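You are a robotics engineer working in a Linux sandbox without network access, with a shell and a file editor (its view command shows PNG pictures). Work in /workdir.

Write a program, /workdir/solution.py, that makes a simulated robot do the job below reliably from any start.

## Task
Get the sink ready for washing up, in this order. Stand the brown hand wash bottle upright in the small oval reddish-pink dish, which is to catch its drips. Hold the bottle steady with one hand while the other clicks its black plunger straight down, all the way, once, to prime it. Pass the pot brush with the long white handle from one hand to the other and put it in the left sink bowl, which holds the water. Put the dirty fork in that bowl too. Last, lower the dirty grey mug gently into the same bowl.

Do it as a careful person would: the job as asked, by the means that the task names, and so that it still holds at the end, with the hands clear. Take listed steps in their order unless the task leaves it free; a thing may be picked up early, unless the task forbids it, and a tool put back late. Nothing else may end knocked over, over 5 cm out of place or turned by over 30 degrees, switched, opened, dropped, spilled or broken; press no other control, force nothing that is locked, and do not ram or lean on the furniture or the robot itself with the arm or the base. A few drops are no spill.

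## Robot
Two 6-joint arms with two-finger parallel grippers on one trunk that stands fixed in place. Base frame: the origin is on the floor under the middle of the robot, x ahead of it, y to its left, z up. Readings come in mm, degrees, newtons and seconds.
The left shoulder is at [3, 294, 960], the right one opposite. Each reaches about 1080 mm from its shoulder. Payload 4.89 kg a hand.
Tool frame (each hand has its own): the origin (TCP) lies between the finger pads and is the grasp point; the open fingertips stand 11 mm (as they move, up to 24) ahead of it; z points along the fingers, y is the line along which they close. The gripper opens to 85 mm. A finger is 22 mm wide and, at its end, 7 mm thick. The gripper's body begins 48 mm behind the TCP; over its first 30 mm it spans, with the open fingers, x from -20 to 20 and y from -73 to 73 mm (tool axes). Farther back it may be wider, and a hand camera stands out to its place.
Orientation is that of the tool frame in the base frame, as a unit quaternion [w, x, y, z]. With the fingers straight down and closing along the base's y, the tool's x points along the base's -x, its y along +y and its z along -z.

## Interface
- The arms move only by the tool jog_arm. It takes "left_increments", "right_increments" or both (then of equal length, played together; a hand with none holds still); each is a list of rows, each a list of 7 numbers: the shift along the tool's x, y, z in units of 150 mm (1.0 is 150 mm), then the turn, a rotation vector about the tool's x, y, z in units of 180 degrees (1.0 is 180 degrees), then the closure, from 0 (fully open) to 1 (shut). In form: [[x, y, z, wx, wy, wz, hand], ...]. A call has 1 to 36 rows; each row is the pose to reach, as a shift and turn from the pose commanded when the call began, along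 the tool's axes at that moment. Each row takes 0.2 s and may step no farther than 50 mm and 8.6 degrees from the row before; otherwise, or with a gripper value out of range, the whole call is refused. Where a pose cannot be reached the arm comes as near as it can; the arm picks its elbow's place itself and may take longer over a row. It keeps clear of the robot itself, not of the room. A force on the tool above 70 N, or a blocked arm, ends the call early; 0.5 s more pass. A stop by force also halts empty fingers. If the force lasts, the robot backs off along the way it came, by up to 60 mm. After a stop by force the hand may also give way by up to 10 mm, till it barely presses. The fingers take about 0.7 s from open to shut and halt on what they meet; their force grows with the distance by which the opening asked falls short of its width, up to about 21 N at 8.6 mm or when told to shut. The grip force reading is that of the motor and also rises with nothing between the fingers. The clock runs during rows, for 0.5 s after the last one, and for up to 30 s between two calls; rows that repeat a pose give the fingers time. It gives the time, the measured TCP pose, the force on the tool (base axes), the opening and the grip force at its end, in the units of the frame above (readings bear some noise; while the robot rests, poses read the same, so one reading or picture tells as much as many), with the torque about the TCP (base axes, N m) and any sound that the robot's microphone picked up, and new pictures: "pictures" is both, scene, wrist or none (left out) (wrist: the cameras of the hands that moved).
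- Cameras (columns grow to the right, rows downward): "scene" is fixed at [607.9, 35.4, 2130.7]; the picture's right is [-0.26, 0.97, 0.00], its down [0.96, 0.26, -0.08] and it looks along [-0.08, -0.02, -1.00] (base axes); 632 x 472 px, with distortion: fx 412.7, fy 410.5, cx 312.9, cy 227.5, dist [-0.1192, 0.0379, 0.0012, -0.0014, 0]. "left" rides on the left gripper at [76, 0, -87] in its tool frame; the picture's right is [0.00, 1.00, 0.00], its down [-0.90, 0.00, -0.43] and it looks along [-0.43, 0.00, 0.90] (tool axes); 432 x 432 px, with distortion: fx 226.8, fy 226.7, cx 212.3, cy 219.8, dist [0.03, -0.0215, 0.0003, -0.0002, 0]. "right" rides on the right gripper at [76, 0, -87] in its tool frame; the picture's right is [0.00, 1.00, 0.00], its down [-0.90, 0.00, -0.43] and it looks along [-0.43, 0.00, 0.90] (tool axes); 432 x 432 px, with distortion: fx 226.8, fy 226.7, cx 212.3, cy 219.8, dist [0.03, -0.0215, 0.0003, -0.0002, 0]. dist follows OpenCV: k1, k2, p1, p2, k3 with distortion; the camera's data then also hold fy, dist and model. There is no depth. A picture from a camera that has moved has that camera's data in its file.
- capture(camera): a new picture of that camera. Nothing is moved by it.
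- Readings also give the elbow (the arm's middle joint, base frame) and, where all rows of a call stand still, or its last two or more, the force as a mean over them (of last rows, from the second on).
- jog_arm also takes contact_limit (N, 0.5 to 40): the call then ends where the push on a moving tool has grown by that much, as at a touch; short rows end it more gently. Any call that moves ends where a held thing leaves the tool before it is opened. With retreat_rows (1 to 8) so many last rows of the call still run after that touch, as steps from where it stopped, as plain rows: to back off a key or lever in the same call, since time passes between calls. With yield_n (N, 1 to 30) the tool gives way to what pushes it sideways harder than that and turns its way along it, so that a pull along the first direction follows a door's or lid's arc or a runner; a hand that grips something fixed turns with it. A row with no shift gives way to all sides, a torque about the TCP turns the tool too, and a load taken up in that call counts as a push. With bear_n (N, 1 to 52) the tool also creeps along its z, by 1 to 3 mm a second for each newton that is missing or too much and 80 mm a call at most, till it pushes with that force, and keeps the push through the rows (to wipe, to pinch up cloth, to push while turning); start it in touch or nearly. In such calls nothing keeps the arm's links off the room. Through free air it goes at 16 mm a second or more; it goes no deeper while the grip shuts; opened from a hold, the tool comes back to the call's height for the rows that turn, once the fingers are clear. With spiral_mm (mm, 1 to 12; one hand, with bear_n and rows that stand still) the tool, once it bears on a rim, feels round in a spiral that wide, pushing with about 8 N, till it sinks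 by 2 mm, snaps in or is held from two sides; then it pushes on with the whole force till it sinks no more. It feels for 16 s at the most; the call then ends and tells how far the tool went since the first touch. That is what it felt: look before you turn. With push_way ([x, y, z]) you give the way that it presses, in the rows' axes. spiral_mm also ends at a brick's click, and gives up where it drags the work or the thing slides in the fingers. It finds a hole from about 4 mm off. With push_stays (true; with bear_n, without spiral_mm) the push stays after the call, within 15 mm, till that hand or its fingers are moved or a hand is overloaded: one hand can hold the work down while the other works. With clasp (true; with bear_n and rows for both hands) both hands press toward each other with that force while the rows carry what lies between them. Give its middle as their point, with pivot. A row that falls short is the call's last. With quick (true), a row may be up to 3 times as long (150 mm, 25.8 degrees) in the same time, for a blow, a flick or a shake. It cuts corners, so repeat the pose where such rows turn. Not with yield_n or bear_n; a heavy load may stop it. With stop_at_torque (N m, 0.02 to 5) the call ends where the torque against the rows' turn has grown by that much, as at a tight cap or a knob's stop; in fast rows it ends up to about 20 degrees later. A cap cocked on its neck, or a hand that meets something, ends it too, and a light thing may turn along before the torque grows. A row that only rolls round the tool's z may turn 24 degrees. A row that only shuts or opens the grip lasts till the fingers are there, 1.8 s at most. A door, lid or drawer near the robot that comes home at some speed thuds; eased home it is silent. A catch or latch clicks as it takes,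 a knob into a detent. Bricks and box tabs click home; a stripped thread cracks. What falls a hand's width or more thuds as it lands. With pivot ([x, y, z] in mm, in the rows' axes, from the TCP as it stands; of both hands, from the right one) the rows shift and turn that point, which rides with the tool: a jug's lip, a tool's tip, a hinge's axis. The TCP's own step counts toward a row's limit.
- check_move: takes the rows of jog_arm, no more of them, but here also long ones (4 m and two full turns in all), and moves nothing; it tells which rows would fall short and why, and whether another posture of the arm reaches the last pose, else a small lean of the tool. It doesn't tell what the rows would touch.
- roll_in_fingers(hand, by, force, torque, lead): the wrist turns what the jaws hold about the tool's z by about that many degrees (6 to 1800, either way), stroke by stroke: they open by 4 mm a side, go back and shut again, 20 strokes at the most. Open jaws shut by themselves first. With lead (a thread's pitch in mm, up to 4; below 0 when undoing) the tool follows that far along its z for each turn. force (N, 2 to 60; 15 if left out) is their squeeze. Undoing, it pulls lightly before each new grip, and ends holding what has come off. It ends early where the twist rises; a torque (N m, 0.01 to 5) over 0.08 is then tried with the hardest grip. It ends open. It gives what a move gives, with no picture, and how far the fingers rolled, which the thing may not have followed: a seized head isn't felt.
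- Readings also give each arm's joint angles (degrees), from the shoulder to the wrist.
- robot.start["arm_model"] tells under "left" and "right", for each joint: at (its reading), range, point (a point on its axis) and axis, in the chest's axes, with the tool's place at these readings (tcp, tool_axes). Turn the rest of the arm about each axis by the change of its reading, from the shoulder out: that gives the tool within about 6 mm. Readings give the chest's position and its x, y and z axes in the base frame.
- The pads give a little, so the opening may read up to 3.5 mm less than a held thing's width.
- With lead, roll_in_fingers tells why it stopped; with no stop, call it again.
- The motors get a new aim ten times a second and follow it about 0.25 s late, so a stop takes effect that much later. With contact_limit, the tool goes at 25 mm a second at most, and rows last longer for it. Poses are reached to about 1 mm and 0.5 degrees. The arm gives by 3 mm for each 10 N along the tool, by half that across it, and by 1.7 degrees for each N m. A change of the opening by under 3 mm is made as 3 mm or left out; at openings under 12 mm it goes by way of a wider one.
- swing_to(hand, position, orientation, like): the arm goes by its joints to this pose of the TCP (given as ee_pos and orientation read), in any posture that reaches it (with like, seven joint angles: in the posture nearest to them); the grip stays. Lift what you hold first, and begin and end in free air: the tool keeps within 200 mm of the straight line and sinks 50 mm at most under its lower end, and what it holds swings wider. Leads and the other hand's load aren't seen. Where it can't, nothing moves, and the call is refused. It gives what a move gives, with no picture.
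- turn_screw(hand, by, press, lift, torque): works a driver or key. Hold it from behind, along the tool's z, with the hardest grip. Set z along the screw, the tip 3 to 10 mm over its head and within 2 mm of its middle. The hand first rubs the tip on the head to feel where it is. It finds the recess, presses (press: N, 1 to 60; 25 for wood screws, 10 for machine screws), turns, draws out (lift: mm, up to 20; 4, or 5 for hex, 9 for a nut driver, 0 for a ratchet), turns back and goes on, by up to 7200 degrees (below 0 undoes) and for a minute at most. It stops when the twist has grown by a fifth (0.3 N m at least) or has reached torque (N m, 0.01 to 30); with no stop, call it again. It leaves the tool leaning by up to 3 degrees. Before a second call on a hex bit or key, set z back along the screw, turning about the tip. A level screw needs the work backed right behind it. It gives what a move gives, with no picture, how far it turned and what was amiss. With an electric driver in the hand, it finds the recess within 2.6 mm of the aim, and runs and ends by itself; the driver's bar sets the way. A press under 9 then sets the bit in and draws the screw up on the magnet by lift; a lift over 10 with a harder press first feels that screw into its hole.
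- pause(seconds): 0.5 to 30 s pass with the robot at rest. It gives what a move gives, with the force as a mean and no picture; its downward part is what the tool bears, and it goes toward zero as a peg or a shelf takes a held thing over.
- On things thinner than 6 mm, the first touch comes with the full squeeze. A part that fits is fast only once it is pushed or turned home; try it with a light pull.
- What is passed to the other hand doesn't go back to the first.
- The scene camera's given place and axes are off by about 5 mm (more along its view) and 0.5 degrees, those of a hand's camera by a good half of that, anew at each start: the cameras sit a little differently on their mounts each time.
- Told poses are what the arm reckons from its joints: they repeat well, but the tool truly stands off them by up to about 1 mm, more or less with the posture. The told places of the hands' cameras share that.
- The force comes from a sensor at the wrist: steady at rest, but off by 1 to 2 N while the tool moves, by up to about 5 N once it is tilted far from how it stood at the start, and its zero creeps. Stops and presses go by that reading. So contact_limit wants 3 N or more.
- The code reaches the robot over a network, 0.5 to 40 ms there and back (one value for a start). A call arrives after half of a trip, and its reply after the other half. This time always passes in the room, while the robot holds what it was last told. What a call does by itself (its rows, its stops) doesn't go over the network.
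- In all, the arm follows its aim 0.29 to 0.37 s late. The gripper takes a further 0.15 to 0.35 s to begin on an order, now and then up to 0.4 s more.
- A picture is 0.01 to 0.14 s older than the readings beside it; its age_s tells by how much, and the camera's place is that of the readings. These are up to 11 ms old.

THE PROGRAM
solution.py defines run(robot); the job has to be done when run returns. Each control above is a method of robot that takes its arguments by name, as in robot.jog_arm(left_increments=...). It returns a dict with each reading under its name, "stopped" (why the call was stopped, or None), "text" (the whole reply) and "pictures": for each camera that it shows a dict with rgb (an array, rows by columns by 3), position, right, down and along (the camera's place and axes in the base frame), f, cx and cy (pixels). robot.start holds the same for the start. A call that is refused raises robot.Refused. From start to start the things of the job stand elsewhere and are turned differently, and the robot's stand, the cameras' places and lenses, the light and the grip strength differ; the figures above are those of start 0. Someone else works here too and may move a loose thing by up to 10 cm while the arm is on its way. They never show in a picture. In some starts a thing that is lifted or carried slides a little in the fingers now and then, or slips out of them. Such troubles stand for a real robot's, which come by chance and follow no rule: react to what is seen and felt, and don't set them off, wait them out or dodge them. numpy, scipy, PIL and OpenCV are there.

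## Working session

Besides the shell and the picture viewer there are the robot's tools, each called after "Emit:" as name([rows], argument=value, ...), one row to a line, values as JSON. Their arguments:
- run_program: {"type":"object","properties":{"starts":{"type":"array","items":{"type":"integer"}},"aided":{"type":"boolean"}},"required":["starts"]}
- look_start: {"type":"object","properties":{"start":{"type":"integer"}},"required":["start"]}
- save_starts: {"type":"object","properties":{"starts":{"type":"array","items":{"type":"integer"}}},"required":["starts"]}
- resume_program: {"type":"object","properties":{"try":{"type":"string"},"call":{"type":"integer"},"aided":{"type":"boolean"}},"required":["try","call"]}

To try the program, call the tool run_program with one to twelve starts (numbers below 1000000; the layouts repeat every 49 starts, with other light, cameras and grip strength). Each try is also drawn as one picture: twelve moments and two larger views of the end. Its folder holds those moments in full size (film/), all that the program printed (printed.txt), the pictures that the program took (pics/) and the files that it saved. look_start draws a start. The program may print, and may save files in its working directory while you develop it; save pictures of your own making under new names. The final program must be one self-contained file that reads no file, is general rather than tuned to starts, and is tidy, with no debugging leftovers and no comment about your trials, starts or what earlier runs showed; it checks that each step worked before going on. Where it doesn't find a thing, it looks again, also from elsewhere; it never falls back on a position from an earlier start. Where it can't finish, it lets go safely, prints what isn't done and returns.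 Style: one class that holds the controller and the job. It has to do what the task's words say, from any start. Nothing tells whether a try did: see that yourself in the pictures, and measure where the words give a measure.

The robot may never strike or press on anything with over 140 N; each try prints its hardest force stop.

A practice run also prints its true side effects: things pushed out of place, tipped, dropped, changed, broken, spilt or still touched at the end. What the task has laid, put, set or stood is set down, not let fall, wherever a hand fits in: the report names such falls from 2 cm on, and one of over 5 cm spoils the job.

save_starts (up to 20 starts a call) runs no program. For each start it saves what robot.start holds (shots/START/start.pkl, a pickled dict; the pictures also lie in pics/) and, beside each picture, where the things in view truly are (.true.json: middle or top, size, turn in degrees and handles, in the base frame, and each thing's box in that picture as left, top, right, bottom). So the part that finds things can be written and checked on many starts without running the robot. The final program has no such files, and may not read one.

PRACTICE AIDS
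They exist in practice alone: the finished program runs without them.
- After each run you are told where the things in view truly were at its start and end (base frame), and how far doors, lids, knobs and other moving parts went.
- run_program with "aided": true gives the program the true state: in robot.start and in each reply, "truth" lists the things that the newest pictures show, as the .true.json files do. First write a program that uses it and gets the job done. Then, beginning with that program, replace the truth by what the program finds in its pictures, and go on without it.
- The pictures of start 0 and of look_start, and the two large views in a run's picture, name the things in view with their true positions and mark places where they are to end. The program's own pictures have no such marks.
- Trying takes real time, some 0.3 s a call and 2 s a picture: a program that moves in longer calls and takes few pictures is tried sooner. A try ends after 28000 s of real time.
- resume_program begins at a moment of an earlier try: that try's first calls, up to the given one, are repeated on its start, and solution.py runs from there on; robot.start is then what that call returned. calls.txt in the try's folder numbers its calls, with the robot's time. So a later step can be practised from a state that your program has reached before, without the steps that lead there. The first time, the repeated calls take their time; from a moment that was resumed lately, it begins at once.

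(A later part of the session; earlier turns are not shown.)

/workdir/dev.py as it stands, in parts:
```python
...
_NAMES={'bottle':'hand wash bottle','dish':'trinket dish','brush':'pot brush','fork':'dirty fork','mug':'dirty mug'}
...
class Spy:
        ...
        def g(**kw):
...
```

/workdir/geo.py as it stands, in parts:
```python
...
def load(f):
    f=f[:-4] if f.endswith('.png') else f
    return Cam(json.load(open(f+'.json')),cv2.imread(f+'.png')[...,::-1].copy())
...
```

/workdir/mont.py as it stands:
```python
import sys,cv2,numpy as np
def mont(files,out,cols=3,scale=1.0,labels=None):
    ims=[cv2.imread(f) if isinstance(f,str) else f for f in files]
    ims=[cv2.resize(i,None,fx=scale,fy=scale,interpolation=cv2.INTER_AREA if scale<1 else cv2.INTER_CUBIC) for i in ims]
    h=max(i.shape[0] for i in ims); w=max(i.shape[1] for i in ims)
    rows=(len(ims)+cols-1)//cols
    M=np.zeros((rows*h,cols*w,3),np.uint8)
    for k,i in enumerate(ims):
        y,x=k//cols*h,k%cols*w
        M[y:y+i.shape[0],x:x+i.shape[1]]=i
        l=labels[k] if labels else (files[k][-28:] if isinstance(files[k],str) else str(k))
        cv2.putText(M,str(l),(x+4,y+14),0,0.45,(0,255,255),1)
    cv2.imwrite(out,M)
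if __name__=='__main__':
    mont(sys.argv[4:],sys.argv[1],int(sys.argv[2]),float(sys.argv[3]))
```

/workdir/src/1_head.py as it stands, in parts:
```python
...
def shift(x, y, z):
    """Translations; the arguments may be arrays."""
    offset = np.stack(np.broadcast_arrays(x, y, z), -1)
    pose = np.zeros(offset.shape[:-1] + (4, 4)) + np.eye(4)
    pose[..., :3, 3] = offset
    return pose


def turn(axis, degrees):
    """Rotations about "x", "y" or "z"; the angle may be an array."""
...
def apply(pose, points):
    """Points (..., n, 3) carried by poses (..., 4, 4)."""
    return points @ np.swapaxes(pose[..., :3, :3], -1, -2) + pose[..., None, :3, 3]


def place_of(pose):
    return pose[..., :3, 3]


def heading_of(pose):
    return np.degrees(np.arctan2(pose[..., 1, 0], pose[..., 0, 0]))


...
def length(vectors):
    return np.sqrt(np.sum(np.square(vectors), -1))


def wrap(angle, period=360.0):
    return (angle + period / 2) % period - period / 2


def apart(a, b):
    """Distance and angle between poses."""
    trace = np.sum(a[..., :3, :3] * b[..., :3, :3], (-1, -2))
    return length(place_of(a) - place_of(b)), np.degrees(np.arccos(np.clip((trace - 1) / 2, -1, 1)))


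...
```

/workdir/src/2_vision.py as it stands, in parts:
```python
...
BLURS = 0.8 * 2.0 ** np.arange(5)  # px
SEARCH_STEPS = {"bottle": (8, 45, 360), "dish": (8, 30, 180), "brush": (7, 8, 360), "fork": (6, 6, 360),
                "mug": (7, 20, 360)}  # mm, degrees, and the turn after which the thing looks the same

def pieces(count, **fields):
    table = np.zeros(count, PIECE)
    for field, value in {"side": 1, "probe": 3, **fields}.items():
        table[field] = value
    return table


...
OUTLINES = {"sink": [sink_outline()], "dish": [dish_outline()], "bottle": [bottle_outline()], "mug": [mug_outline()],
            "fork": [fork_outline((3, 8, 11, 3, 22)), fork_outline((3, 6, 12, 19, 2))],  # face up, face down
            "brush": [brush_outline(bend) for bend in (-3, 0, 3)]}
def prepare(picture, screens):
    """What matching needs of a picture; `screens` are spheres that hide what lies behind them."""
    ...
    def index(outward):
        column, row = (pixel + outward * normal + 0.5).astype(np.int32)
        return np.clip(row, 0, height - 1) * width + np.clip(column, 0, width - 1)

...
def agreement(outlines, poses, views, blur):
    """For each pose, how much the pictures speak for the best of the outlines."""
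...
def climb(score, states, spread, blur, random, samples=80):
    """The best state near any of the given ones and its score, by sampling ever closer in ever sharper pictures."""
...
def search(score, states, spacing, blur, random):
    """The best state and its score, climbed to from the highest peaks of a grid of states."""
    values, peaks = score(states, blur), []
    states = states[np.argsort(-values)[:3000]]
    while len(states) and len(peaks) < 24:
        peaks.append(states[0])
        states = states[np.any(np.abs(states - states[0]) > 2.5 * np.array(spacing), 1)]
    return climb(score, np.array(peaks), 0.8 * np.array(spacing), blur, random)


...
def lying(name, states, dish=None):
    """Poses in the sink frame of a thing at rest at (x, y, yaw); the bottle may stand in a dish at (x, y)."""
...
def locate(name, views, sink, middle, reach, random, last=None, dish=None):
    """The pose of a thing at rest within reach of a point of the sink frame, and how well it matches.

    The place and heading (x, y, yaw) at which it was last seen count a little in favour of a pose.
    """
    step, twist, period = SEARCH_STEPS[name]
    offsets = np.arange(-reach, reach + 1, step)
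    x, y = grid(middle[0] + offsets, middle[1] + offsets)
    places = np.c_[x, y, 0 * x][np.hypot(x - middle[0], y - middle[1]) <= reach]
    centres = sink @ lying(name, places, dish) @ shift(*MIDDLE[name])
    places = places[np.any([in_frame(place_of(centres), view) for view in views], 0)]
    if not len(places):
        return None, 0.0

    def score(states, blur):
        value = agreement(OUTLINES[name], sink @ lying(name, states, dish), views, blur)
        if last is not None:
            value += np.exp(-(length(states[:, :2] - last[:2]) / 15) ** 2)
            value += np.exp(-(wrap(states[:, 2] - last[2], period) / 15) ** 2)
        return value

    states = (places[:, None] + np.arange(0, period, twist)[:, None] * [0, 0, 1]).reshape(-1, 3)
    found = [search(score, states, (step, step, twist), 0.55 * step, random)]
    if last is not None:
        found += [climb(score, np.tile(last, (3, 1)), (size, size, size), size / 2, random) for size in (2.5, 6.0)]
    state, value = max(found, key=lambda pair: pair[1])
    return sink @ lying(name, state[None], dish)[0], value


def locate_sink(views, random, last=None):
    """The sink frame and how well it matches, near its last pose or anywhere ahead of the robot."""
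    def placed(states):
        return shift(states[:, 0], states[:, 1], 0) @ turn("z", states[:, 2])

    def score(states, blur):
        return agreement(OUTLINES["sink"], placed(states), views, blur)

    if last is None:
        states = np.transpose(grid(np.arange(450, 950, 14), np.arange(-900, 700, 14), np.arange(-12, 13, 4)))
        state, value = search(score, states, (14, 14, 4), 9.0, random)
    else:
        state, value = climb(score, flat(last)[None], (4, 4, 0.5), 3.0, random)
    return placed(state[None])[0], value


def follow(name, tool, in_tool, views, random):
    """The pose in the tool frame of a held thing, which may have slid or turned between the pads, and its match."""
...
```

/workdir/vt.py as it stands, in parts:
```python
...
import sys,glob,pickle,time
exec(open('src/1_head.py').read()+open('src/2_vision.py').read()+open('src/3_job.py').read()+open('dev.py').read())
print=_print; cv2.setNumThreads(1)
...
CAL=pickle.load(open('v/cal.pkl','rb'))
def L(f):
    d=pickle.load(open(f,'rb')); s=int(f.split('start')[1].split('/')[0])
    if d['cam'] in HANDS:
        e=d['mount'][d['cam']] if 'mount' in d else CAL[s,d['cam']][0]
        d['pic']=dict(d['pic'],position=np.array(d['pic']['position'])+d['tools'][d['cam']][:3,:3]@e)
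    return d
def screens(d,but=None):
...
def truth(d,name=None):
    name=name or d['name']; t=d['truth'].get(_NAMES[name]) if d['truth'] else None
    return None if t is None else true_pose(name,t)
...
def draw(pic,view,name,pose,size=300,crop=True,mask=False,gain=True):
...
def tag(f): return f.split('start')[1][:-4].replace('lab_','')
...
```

View /workdir/v/a.png

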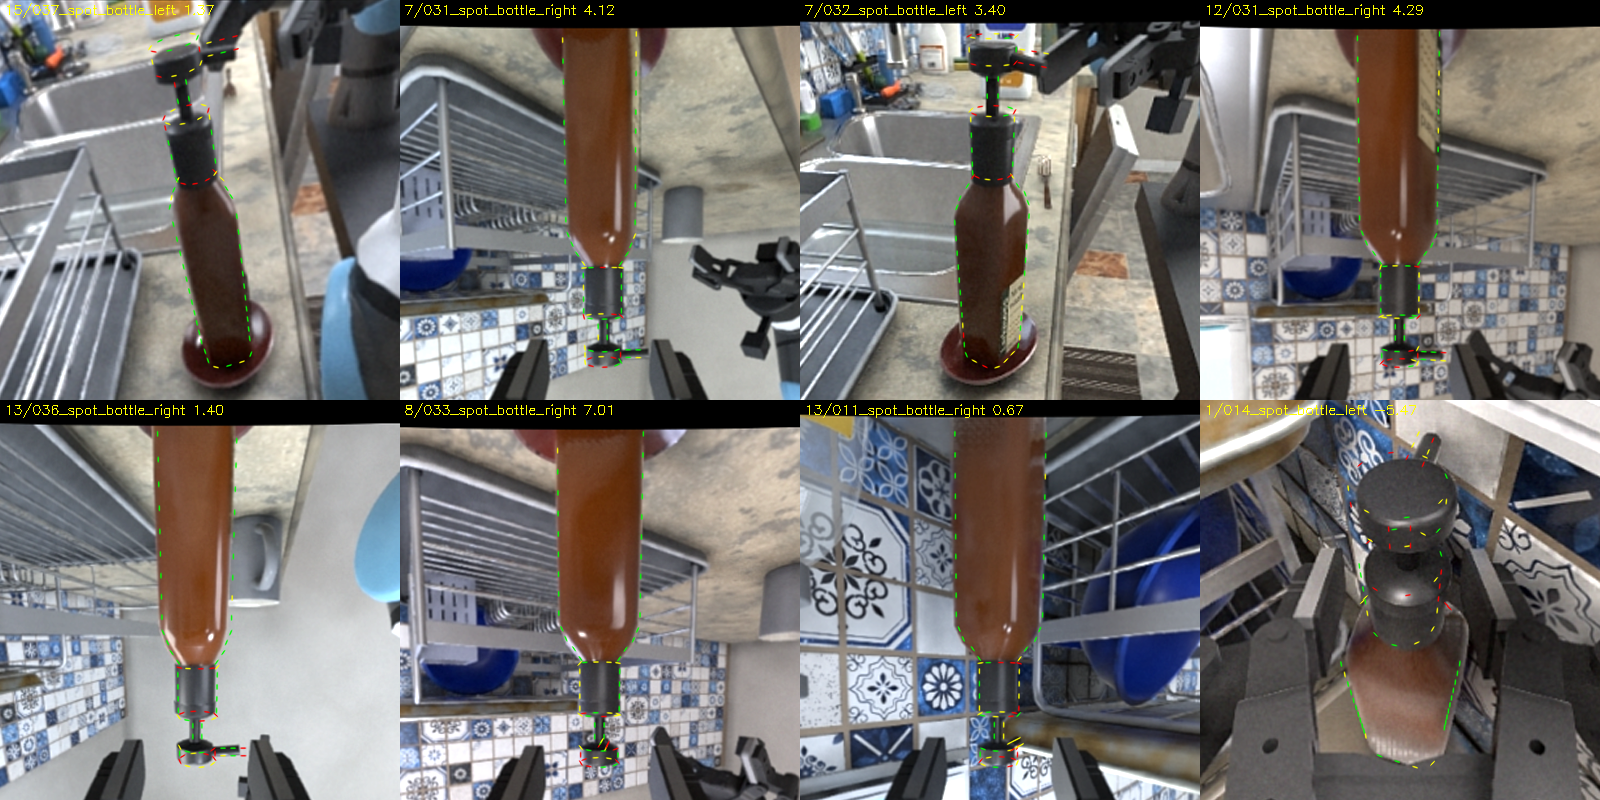

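```bash
cd /workdir && python3 - <<'E'
p='src/2_vision.py'; s=open(p).read()
s=s.replace('''    step, twist, period = SEARCH_STEPS[name]
''','''    step, twist, period, give = SEARCH_STEPS[name]
''')
s=s.replace('''        value = agreement(OUTLINES[name], sink @ lying(name, states, dish), views, blur)
''','''        poses = shift(0, 0, states[:, 3]) @ sink @ lying(name, states[:, :3], dish)
        value = agreement(OUTLINES[name], poses, views, blur) - (states[:, 3] / give) ** 2
''')
a=s.index("    states = (places[:, None] + np.arange(0, period"); b=s.index("def locate_sink")
s=s[:a]+'''    states = np.pad((places[:, None] + np.arange(0, period, twist)[:, None] * [0, 0, 1]).reshape(-1, 3), ((0, 0), (0, 1)))
    found = [search(score, states, (step, step, twist, give / 2), 0.55 * step, random)]
    if last is not None:
        found += [climb(score, np.tile(np.r_[last, 0], (3, 1)), (size, size, size, give / 2), size / 2, random)
                  for size in (2.5, 6.0)]
    state, value = max(found, key=lambda pair: pair[1])
    return sink @ lying(name, state[None, :3], dish)[0], value


'''+s[b:]
a=s.index("SEARCH_STEPS = "); b=s.index("def pieces")
s=s[:a]+'''# The search's step and twist, the turn after which a thing looks the same, and how far its height may seem off.
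SEARCH_STEPS = {"bottle": (8, 30, 360, 6.0), "dish": (8, 30, 180, 1.0), "brush": (7, 8, 360, 1.0),
                "fork": (6, 6, 360, 1.0), "mug": (7, 20, 360, 1.0)}


'''+s[b:]
s=s.replace("states = states[np.any(np.abs(states - states[0]) > 2.5 * np.array(spacing), 1)]","states = states[np.any(np.abs(states - states[0]) > 2.5 * np.array(spacing), 1)]")
open(p,'w').write(s)
E
for g in 3 6 12; do X="SEARCH_STEPS['bottle']=(8,30,360,$g)" python3 ve.py bottle 130 150 | cut -c1-150; done;  LAST=1 python3 ve.py bottle 130 150 | cut -c1-150
```

```text
bottle dish-far   ok 11/12 mean [-1.  -0.5] sd [5.2 3.1] max [11.5  6.3] yaw med 5.4 >20:2 score min 8.0 med 10.2 | false med 0.0 max 0.0 t 0.2
bottle dish-mid   ok 48/50 mean [-0.3  0. ] sd [2.6 2.3] max [10.   5.7] yaw med 2.5 >20:3 score min 5.8 med 11.3 | false med 0.0 max 0.0 t 0.2
bottle dish-near  ok 9/10 mean [-0.1  0.1] sd [2.1 1.7] max [3.4 3.2] yaw med 3.5 >20:1 score min 6.8 med 8.8 | false med 0.0 max 0.0 t 0.2
bottle far        ok 18/18 mean [0.3 0.2] sd [1.2 2.4] max [2.8 5.5] yaw med 24.2 >20:9 score min 3.7 med 8.8 | false med 0.0 max 0.0 t 0.2
bottle mid        ok 36/37 mean [-1.2  0.2] sd [2.8 3.7] max [8.9 9.6] yaw med 6.4 >20:5 score min 1.3 med 9.2 | false med 0.0 max 0.0 t 0.2
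bottle near       ok 11/11 mean [-0.9  0.7] sd [1.6 1.5] max [4.7 2.8] yaw med 2.9 >20:2 score min 5.9 med 8.9 | false med 0.0 max 0.0 t 0.2
  bad 11/040_spot_bottle_left dish-far [    -85.4     -44.9 -100932. ] 71 0.54 true -7.27
  bad 12/031_spot_bottle_right dish-mid [-15.4   9.5   0. ] 9 8.76 true 4.41
  bad 7/031_spot_bottle_right dish-mid [-17.2   3.6   0. ] -14 8.3 true 5.26
  bad 11/039_spot_bottle_right dish-near [-38.9   0.1 -22. ] 75 -2.31 true -6.4
  bad 13/011_spot_bottle_right mid [ -9.4 -10.5   0. ] 17 9.07 true 2.43
bottle dish-far   ok 11/12 mean [ 0.8 -0.8] sd [2.6 2.6] max [5.  7.9] yaw med 3.0 >20:1 score min 7.9 med 10.5 | false med 0.0 max 0.0 t 0.2
bottle dish-mid   ok 48/50 mean [-0.2  0. ] sd [2.3 2.2] max [10.2  6.5] yaw med 2.0 >20:2 score min 5.3 med 11.3 | false med 0.0 max 0.0 t 0.2
bottle dish-near  ok 9/10 mean [-0.4  0.1] sd [1.9 1.3] max [3.3 1.9] yaw med 2.0 >20:1 score min 6.6 med 8.5 | false med 0.0 max 0.0 t 0.2
bottle far        ok 18/18 mean [-0.  0.] sd [1.8 2.8] max [4.  5.5] yaw med 8.4 >20:6 score min 3.9 med 9.2 | false med 0.0 max 0.0 t 0.2
bottle mid        ok 35/37 mean [-1.2  0.2] sd [2.7 3.7] max [ 7.7 10. ] yaw med 6.5 >20:8 score min 0.9 med 9.0 | false med 0.0 max 0.0 t 0.2
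bottle near       ok 11/11 mean [-1.   0.6] sd [1.9 1.7] max [5.2 3.2] yaw med 2.2 >20:1 score min 5.9 med 9.0 | false med 0.0 max 0.0 t 0.2
  bad 11/040_spot_bottle_left dish-far [    -85.5     -44.9 -100932. ] 72 0.55 true -7.27
  bad 12/031_spot_bottle_right dish-mid [-16.    9.7   0. ] 9 8.63 true 4.41
  bad 7/031_spot_bottle_right dish-mid [-19.    4.3   0. ] -13 8.58 true 5.26
  bad 11/039_spot_bottle_right dish-near [-77.7  -0.2 -22. ] -81 -0.36 true -6.4
  bad 12/011_spot_bottle_right mid [-10.3   6.8   0. ] 18 11.12 true 6.83
bottle dish-far   ok 11/12 mean [ 0.3 -0.6] sd [2.8 1.7] max [5.7 3.7] yaw med 4.8 >20:2 score min 8.3 med 10.5 | false med 0.0 max 0.0 t 0.2
bottle dish-mid   ok 46/50 mean [ 0.1 -0.1] sd [1.8 2.2] max [5.6 7.1] yaw med 2.2 >20:3 score min 5.3 med 11.1 | false med 0.0 max 0.0 t 0.2
bottle dish-near  ok 9/10 mean [-0.2 -0.1] sd [2.1 1.1] max [3.8 2. ] yaw med 2.1 >20:0 score min 6.5 med 8.5 | false med 0.0 max 0.0 t 0.2
bottle far        ok 18/18 mean [ 0.3 -1. ] sd [2.4 3.9] max [6.1 7.8] yaw med 8.7 >20:7 score min 3.3 med 9.3 | false med 0.0 max 0.0 t 0.2
bottle mid        ok 36/37 mean [-1.4  0.2] sd [3.2 3.7] max [9.9 9.3] yaw med 7.3 >20:9 score min 0.4 med 9.1 | false med 0.0 max 0.0 t 0.2
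bottle near       ok 11/11 mean [-0.9  0.4] sd [1.8 1.6] max [4.7 3. ] yaw med 2.2 >20:1 score min 6.2 med 9.1 | false med 0.0 max 0.0 t 0.2
  bad 11/040_spot_bottle_left dish-far [    -85.4     -44.9 -100932. ] 71 0.54 true -7.27
  bad 12/031_spot_bottle_right dish-mid [-13.9   8.5   0. ] 5 8.46 true 4.41
  bad 13/036_spot_bottle_right dish-mid [-15.3   3.5   0. ] 10 9.6 true 2.65
  bad 13/038_spot_bottle_right dish-mid [-11.8   2.7   0. ] 13 6.99 true 2.68
  bad 7/031_spot_bottle_right dish-mid [-16.7   3.1   0. ] -14 9.08 true 5.26
bottle dish-far   ok 11/12 mean [ 0.2 -0.2] sd [2.9 1.6] max [5.5 3.5] yaw med 2.4 >20:0 score min 10.5 med 13.0 | false med 0.0 max 0.0 t 0.3
bottle dish-mid   ok 50/50 mean [ 0.1 -0.1] sd [1.4 1.8] max [5.2 6.1] yaw med 1.9 >20:1 score min 8.4 med 13.5 | false med 0.0 max 0.0 t 0.3
bottle dish-near  ok 10/10 mean [0.2 0.1] sd [1.1 1.4] max [2.3 3.4] yaw med 0.9 >20:0 score min 0.2 med 10.6 | false med 0.0 max 0.0 t 0.3
bottle far        ok 18/18 mean [-0.  -0.3] sd [1.8 2.3] max [3.5 5.2] yaw med 2.4 >20:1 score min 6.0 med 11.2 | false med 0.0 max 0.0 t 0.3
bottle mid        ok 37/37 mean [-0.9  0.3] sd [2.3 2.7] max [7.  6.8] yaw med 1.4 >20:1 score min 3.7 med 11.5 | false med 0.0 max 0.0 t 0.3
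bottle near       ok 11/11 mean [-0.5  0.2] sd [1.5 1.3] max [4.  2.4] yaw med 1.5 >20:1 score min 8.3 med 11.1 | false med 0.0 max 0.0 t 0.3
  bad 11/040_spot_bottle_left dish-far [    -85.     -45. -100932.] 72 0.55 true -7.27
```

```bash
cd /workdir && python3 ve.py bottle 130 400 >/dev/null; python3 - <<'E'
exec(open('vt.py').read().split("if __name__")[0])
res=pickle.load(open('v/res_bottle.pkl','rb'))
for r in res:
    d=L(r['f']); P=truth(d)
    if not any(k in r['f'] for k in('start7/','start12/','start13/')): continue
    c=np.array(d['pic']['position']); u=place_of(P)-c; u[2]=0; D=length(u); u/=D; e=place_of(r['Q']-P)
    print(tag(r['f']),r['kind'],f"D {D:.0f} camz {c[2]-P[2,3]:.0f} range {e@u:.1f} side {np.cross(u,e)[2]:.1f} yaw {r['yaw']:.0f} view {wrap(np.degrees(np.arctan2(u[1],u[0]))-heading_of(P)):.0f} s {r['s']:.1f} true {r['st']:.1f} age {d['pic'].get('age_s')} foot {P[2,3]}",CAL[int(r['f'].split('start')[1].split('/')[0]),d['cam']][0])
E
```

```text
12/008_find_bottle_right far D 246 camz 308 range 1.6 side -0.9 yaw -11 view 148 s 10.2 true 6.8 age 0.034 foot 913.0 [-3.3 -0.4 -4.3]
12/011_spot_bottle_right mid D 198 camz 167 range 12.3 side -0.7 yaw 18 view 150 s 11.1 true 6.8 age 0.031 foot 913.0 [-3.3 -0.4 -4.3]
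12/013_spot_bottle_right mid D 154 camz 149 range 4.3 side -0.5 yaw 6 view 151 s 8.2 true 6.0 age 0.046 foot 913.0 [-3.3 -0.4 -4.3]
12/015_spot_bottle_right near D 117 camz 137 range 6.1 side -0.0 yaw 7 view 150 s 8.0 true 5.3 age 0.018 foot 913.0 [-3.3 -0.4 -4.3]
12/031_spot_bottle_right dish-mid D 199 camz 170 range 18.7 side -0.9 yaw 9 view 151 s 8.6 true 4.4 age 0.025 foot 914.0 [-3.3 -0.4 -4.3]
12/032_spot_bottle_left dish-far D 245 camz 239 range -3.5 side -0.5 yaw -3 view 26 s 7.9 true 3.3 age 0.015 foot 914.0 [-2.  -1.7 -0.5]
12/036_spot_bottle_right dish-mid D 195 camz 139 range 6.5 side -0.6 yaw 3 view 158 s 9.1 true 5.9 age 0.041 foot 914.0 [-3.3 -0.4 -4.3]
12/038_spot_bottle_right dish-mid D 149 camz 128 range 2.6 side -0.1 yaw -3 view 158 s 7.4 true 6.4 age 0.023 foot 914.0 [-3.3 -0.4 -4.3]
12/040_spot_bottle_right dish-near D 112 camz 121 range 3.5 side 0.1 yaw 6 view 157 s 6.6 true 5.1 age 0.038 foot 914.0 [-3.3 -0.4 -4.3]
13/008_find_bottle_right far D 241 camz 301 range -0.2 side -1.0 yaw -11 view -123 s 8.3 true 5.4 age 0.076 foot 913.0 [-4. -1.  4.]
13/011_spot_bottle_right mid D 190 camz 163 range 13.7 side -2.9 yaw 17 view -120 s 8.7 true 2.4 age 0.075 foot 913.0 [-4. -1.  4.]
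13/013_spot_bottle_right mid D 146 camz 149 range 0.9 side -1.6 yaw 0 view -119 s 9.0 true 1.8 age 0.093 foot 913.0 [-4. -1.  4.]
13/015_spot_bottle_right near D 110 camz 135 range 0.3 side -1.8 yaw -1 view -119 s 9.5 true 1.0 age 0.068 foot 913.0 [-4. -1.  4.]
13/031_spot_bottle_right dish-mid D 191 camz 165 range -1.1 side -0.3 yaw 2 view -121 s 12.2 true 12.2 age 0.074 foot 914.0 [-4. -1.  4.]
13/032_spot_bottle_left dish-far D 242 camz 239 range 0.8 side 2.1 yaw -0 view 15 s 12.2 true -0.4 age 0.088 foot 914.0 [-2.9  1.7 -0.9]
13/036_spot_bottle_right dish-mid D 187 camz 138 range 10.5 side -2.1 yaw 8 view 173 s 10.5 true 2.7 age 0.082 foot 914.0 [-4. -1.  4.]
13/038_spot_bottle_right dish-mid D 141 camz 128 range 2.3 side -1.7 yaw 4 view 173 s 9.1 true 2.7 age 0.067 foot 914.0 [-4. -1.  4.]
13/040_spot_bottle_right dish-near D 104 camz 120 range 3.1 side -1.5 yaw 9 view 174 s 8.6 true 2.1 age 0.075 foot 914.0 [-4. -1.  4.]
7/008_find_bottle_right far D 243 camz 301 range 3.4 side 0.5 yaw 0 view 174 s 10.3 true 6.6 age 0.047 foot 913.0 [-2.5  0.9  3.4]
7/011_spot_bottle_right mid D 192 camz 163 range 7.4 side 1.0 yaw 8 view 165 s 10.4 true 7.1 age 0.044 foot 913.0 [-2.5  0.9  3.4]
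7/013_spot_bottle_right mid D 147 camz 147 range 7.9 side 0.4 yaw 16 view 165 s 8.5 true 7.6 age 0.037 foot 913.0 [-2.5  0.9  3.4]
7/015_spot_bottle_right near D 111 camz 133 range 0.8 side 0.5 yaw 2 view 164 s 8.9 true 6.3 age 0.03 foot 913.0 [-2.5  0.9  3.4]
7/031_spot_bottle_right dish-mid D 190 camz 160 range 19.5 side 0.6 yaw -13 view 166 s 8.6 true 5.3 age 0.016 foot 914.0 [-2.5  0.9  3.4]
7/032_spot_bottle_left dish-far D 244 camz 236 range -3.7 side 0.2 yaw -11 view 35 s 9.4 true 3.1 age 0.019 foot 914.0 [-2.1 -1.   1.3]
7/036_spot_bottle_right dish-mid D 188 camz 136 range 0.8 side 1.2 yaw 3 view -173 s 12.0 true 7.5 age 0.037 foot 914.0 [-2.5  0.9  3.4]
7/038_spot_bottle_right dish-mid D 142 camz 127 range 2.6 side 0.9 yaw -3 view -173 s 9.6 true 5.9 age 0.03 foot 914.0 [-2.5  0.9  3.4]
7/040_spot_bottle_right dish-near D 105 camz 118 range 2.7 side 1.2 yaw -5 view -173 s 6.7 true 3.7 age 0.045 foot 914.0 [-2.5  0.9  3.4]
```

```bash
cd /workdir && cat > vh.py <<'E'
# in-hand refinement test
exec(open('vt.py').read().split("if __name__")[0])
import multiprocessing as mp, collections
def one(fs):
    D=[L(f) for f in fs]; d=D[0]; name=d['name']; h=d['extra']; tool=d['tools'][h]; inn=d['load'][h][1]
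    t=next((x['truth'].get(_NAMES[name]) for x in D if x['truth'] and x['truth'].get(_NAMES[name])),None)
    if t is None: return
    c=np.array([{'mug':(19,0,47.5),'brush':(0,6,6),'bottle':(0,0,93.5),'fork':(0,0,12)}[name]],float)
    true=inn.copy()
    if name=='bottle': e=np.array(t['centre'])-apply(tool@inn,c)[0]; true=np.linalg.inv(tool)@shift(*e)@tool@inn
    V=[prepare(x['pic'],screens(x)) for x in D]; R=np.random.default_rng(hash(fs[0])%1000); out=[]
    for k in range(2):
        n=R.normal(0,1,6)*[3,0.5,3,.5,1.5,.5]*k
        guess=shift(*n[:3])@turn('x',n[3])@turn('y',n[4])@turn('z',n[5])@true
        t0=time.process_time(); est,s=follow(name,tool,guess,V,R); t0=time.process_time()-t0
        key=np.array([{'bottle':(0,0,0),'brush':(-78,0,0),'fork':(0,0,0),'mug':(0,0,0)}[name]],float)
        out.append((apply(tool@est,key)[0]-apply(tool@true,key)[0],apply(tool@guess,key)[0]-apply(tool@true,key)[0],apart(est,true)[1],s))
    return name,len(fs),tag(fs[0]),out,t0,tool@est,fs
if __name__=='__main__':
    exec(os.environ.get('X',''))
    G=[]
    for f in sorted(glob.glob('runs/0*/lab_*_held_*')):
        n=int(f.split('lab_')[1][:3])
        if G and G[-1][-1].split('lab_')[0]==f.split('lab_')[0] and int(G[-1][-1].split('lab_')[1][:3])==n-1 and G[-1][-1][-9:]!=f[-9:]: G[-1].append(f)
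        else: G.append([f])
    G=[g for g in G if any(n in g[0] for n in sys.argv[1:])]
    with mp.Pool(2) as p: res=[r for r in p.map(one,G) if r]
    for key in sorted({r[:2] for r in res}):
        R=[r for r in res if r[:2]==key]
        for k in (0,1):
            e=np.array([r[3][k][0] for r in R]); g=np.array([r[3][k][1] for r in R]); a=np.array([r[3][k][2] for r in R]); s=np.array([r[3][k][3] for r in R])
            print(key,len(R),'perturbed' if k else 'exact    ','rms',np.sqrt((e**2).mean(0)),'max',np.abs(e).max(0),'before',np.sqrt((g**2).mean(0)),f'angle {np.median(a):.1f} max {a.max():.1f} score min {s.min():.1f} med {np.median(s):.1f} t {R[0][4]:.1f}')
    ims=[];T=[]
    for r in sorted(res,key=lambda r:-length(r[3][1][0]))[:8]:
        for f in r[6]:
            d=L(f); ims.append(draw(d['pic'],prepare(d['pic'],screens(d)),r[0],r[5],260)); T.append(tag(f))
    mont(ims[:12],'v/a.png',6,1,T)
E
python3 vh.py bottle brush fork mug
```

```text
('bottle', 1) 27 exact     rms [2.9 2.2 1.5] max [6.7 3.8 3.9] before [0. 0. 0.] angle 0.8 max 2.2 score min -0.3 med 5.7 t 0.0
('bottle', 1) 27 perturbed rms [2.6 2.6 1.7] max [6.2 5.  5.3] before [3.8 4.1 2.4] angle 1.0 max 2.4 score min -1.2 med 5.3 t 0.0
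('bottle', 2) 20 exact     rms [4.3 5.1 1.5] max [10.8 14.3  3.7] before [0. 0. 0.] angle 0.9 max 4.1 score min -5.2 med 4.7 t 0.1
('bottle', 2) 20 perturbed rms [4.9 6.7 1.7] max [10.7 18.   3.8] before [3.5 4.8 2.3] angle 1.0 max 5.3 score min -4.9 med 3.3 t 0.1
('brush', 1) 20 exact     rms [1.9 2.  3.9] max [4.4 5.3 8.7] before [0. 0. 0.] angle 2.2 max 3.9 score min -8.1 med -5.2 t 0.1
('brush', 1) 20 perturbed rms [2.6 3.2 4.6] max [5.6 7.9 8.3] before [2.8 2.4 2.7] angle 2.4 max 6.3 score min -9.2 med -4.3 t 0.1
('brush', 2) 10 exact     rms [2.6 3.2 4.1] max [5.9 5.6 8.5] before [0. 0. 0.] angle 1.6 max 2.7 score min -7.6 med -0.7 t 0.1
('brush', 2) 10 perturbed rms [2.5 3.4 5.5] max [ 5.3  5.7 12. ] before [1.6 1.6 3.8] angle 2.7 max 3.5 score min -4.7 med -0.8 t 0.1
('fork', 1) 20 exact     rms [0.9 0.9 3.4] max [2.2 2.  7.4] before [0. 0. 0.] angle 0.7 max 2.0 score min 3.4 med 7.6 t 0.1
('fork', 1) 20 perturbed rms [0.9 2.1 4.8] max [ 2.1  7.7 10.8] before [1.3 1.8 2.8] angle 1.0 max 3.3 score min 3.0 med 7.1 t 0.1
('mug', 1) 20 exact     rms [1.9 2.  1.5] max [5.4 5.5 3.3] before [0. 0. 0.] angle 0.8 max 1.7 score min 3.2 med 8.3 t 0.0
('mug', 1) 20 perturbed rms [2.3 2.6 1.7] max [5.5 6.7 3. ] before [2.9 2.7 3.4] angle 1.0 max 3.5 score min 2.8 med 7.9 t 0.0
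```

View /workdir/v/a.png

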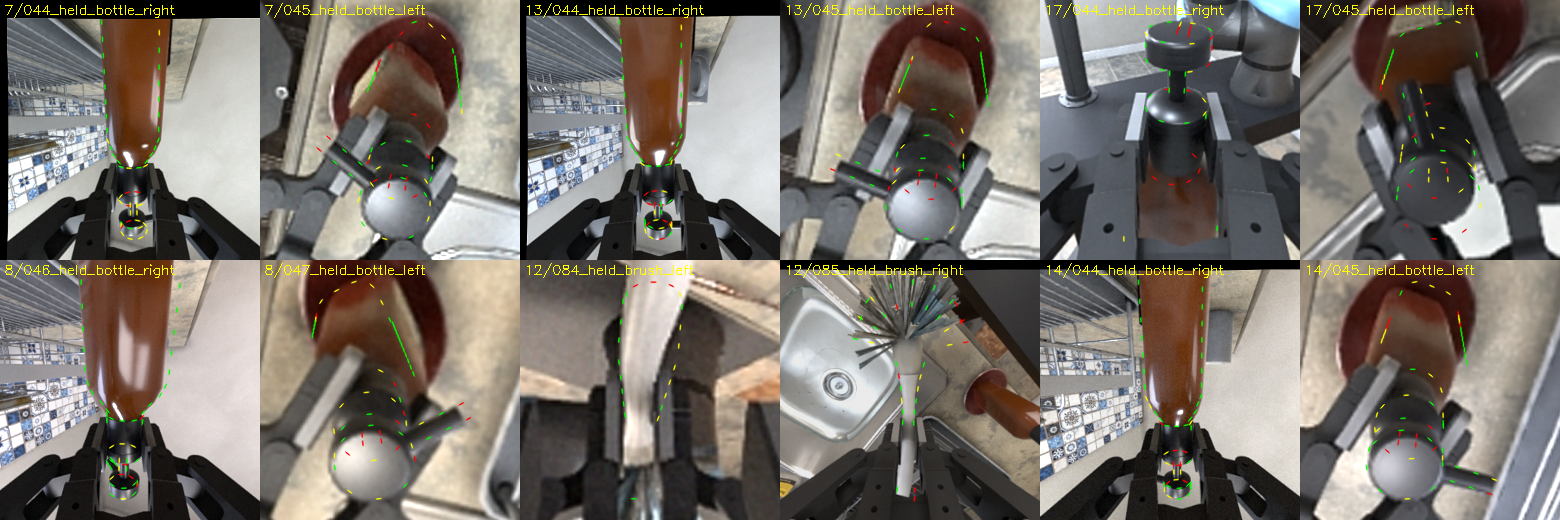

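```bash
cd /workdir && python3 - <<'E'
exec(open('vt.py').read().split("if __name__")[0])
for r in sorted(glob.glob('runs/011_*')):
    out=[];last=None
    for f in sorted(glob.glob(r+'/lab_*')):
        d=pickle.load(open(f,'rb')); t=d['truth'].get('pot brush') if d['truth'] else None
        if t is None: continue
        K=np.array(t['centre'])-place_of(d['sink'])
        if K[1]<-150 or K[2]>830: continue
        s=f"({K[0]:.0f},{K[1]:.0f},{K[2]:.0f}|{t['yaw']:.0f})"
        if s!=last: out.append(f.split('lab_')[1][:3]+f.split('_')[3][:3]+s)
        last=s
    print(r[9:],' '.join(out[:9]))
E
grep -h "\*\*\*" runs/0*/log.txt | grep -v brush | awk '$5>12 || $7>10' | cut -c1-200
```

```text
start1 090rel(18,-37,801|41) 094spo(18,-37,802|41) 110hel(23,-39,802|44) 113rel(23,-39,802|45) 140rel(23,-39,804|45)
start11 
start12 096rel(-54,-22,827|-77) 100spo(-57,-14,802|-75) 116hel(-62,25,802|-69) 119rel(-67,55,802|-65) 144rel(-67,55,804|-65)
start13 082rel(15,-36,801|22) 086spo(16,-36,802|23) 102hel(17,-36,798|23) 105rel(15,-36,779|22) 109spo(15,-36,781|22) 130rel(15,-35,782|22)
start14 083rel(-76,50,801|63) 087spo(-75,50,802|65) 131rel(-75,50,804|65)
start15 
start16 084rel(20,-36,802|22) 088spo(20,-36,802|23) 132rel(20,-36,804|23)
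start17 082rel(6,-34,814|-17) 086spo(2,-34,802|-16) 121hel(-1,-32,800|-17) 124rel(4,-25,780|-21) 128spo(4,-25,780|-22) 149rel(3,-25,781|-22)
start18 086rel(19,-35,802|22) 090spo(20,-36,802|23) 106hel(18,-37,797|23) 109rel(18,-38,780|23) 113spo(20,-36,781|23) 134rel(19,-34,782|25)
start7 083rel(-76,50,803|63) 087spo(-75,50,802|64) 131rel(-75,50,804|64)
start8 085rel(17,-57,801|20) 089spo(18,-59,802|22) 119hel(23,-62,801|25) 122rel(27,-68,802|31) 155rel(27,-68,803|31)
start9 083rel(20,-36,802|22) 087spo(20,-36,802|23) 137rel(20,-36,804|23)
SUM   *** bottle differs by 40.1 mm 28.0 deg: [301.3 324.1 958.5] yaw -64 tilt 0 -> [278. 305. 932.] yaw -92 tilt 0 tilt 11
   *** mug differs by 12.1 mm 1.0 deg: [ 544.2 -135.1  755.7] yaw 0 tilt 0 -> [ 541.  -135.3  744. ] yaw 1 tilt 0 tilt 6
SUM   *** fork differs by 60.5 mm 1.0 deg: [ 409.1 -262.3  970. ] yaw 87 tilt 0 -> [ 408. -270.  910.] yaw 88 tilt 0 tilt 0
SUM   *** fork differs by 74.8 mm 0.0 deg: [ 408. -270.  910.] yaw 88 tilt 0 -> [ 397. -344.  910.] yaw 88 tilt 0 tilt 0
SUM   *** fork differs by 66.2 mm 14.0 deg: [ 415.6 -582.4  973.9] yaw -102 tilt 0 -> [ 411. -566.  910.] yaw -88 tilt 0 tilt 0
SUM   *** mug differs by 60.7 mm 1.0 deg: [504.6 495.  910. ] yaw 168 tilt 0 -> [463.5 539.7 910. ] yaw 167 tilt 0 tilt 0
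SUM   *** mug differs by 89.3 mm 17.9 deg: [ 600.3 -268.1  763. ] yaw -40 tilt 0 -> [ 656.9 -223.9  710. ] yaw -58 tilt 0 tilt 77
SUM   *** fork differs by 48.3 mm 1.0 deg: [ 288. -483.  910.] yaw 74 tilt 0 -> [ 299. -436.  910.] yaw 75 tilt 0 tilt 0
```

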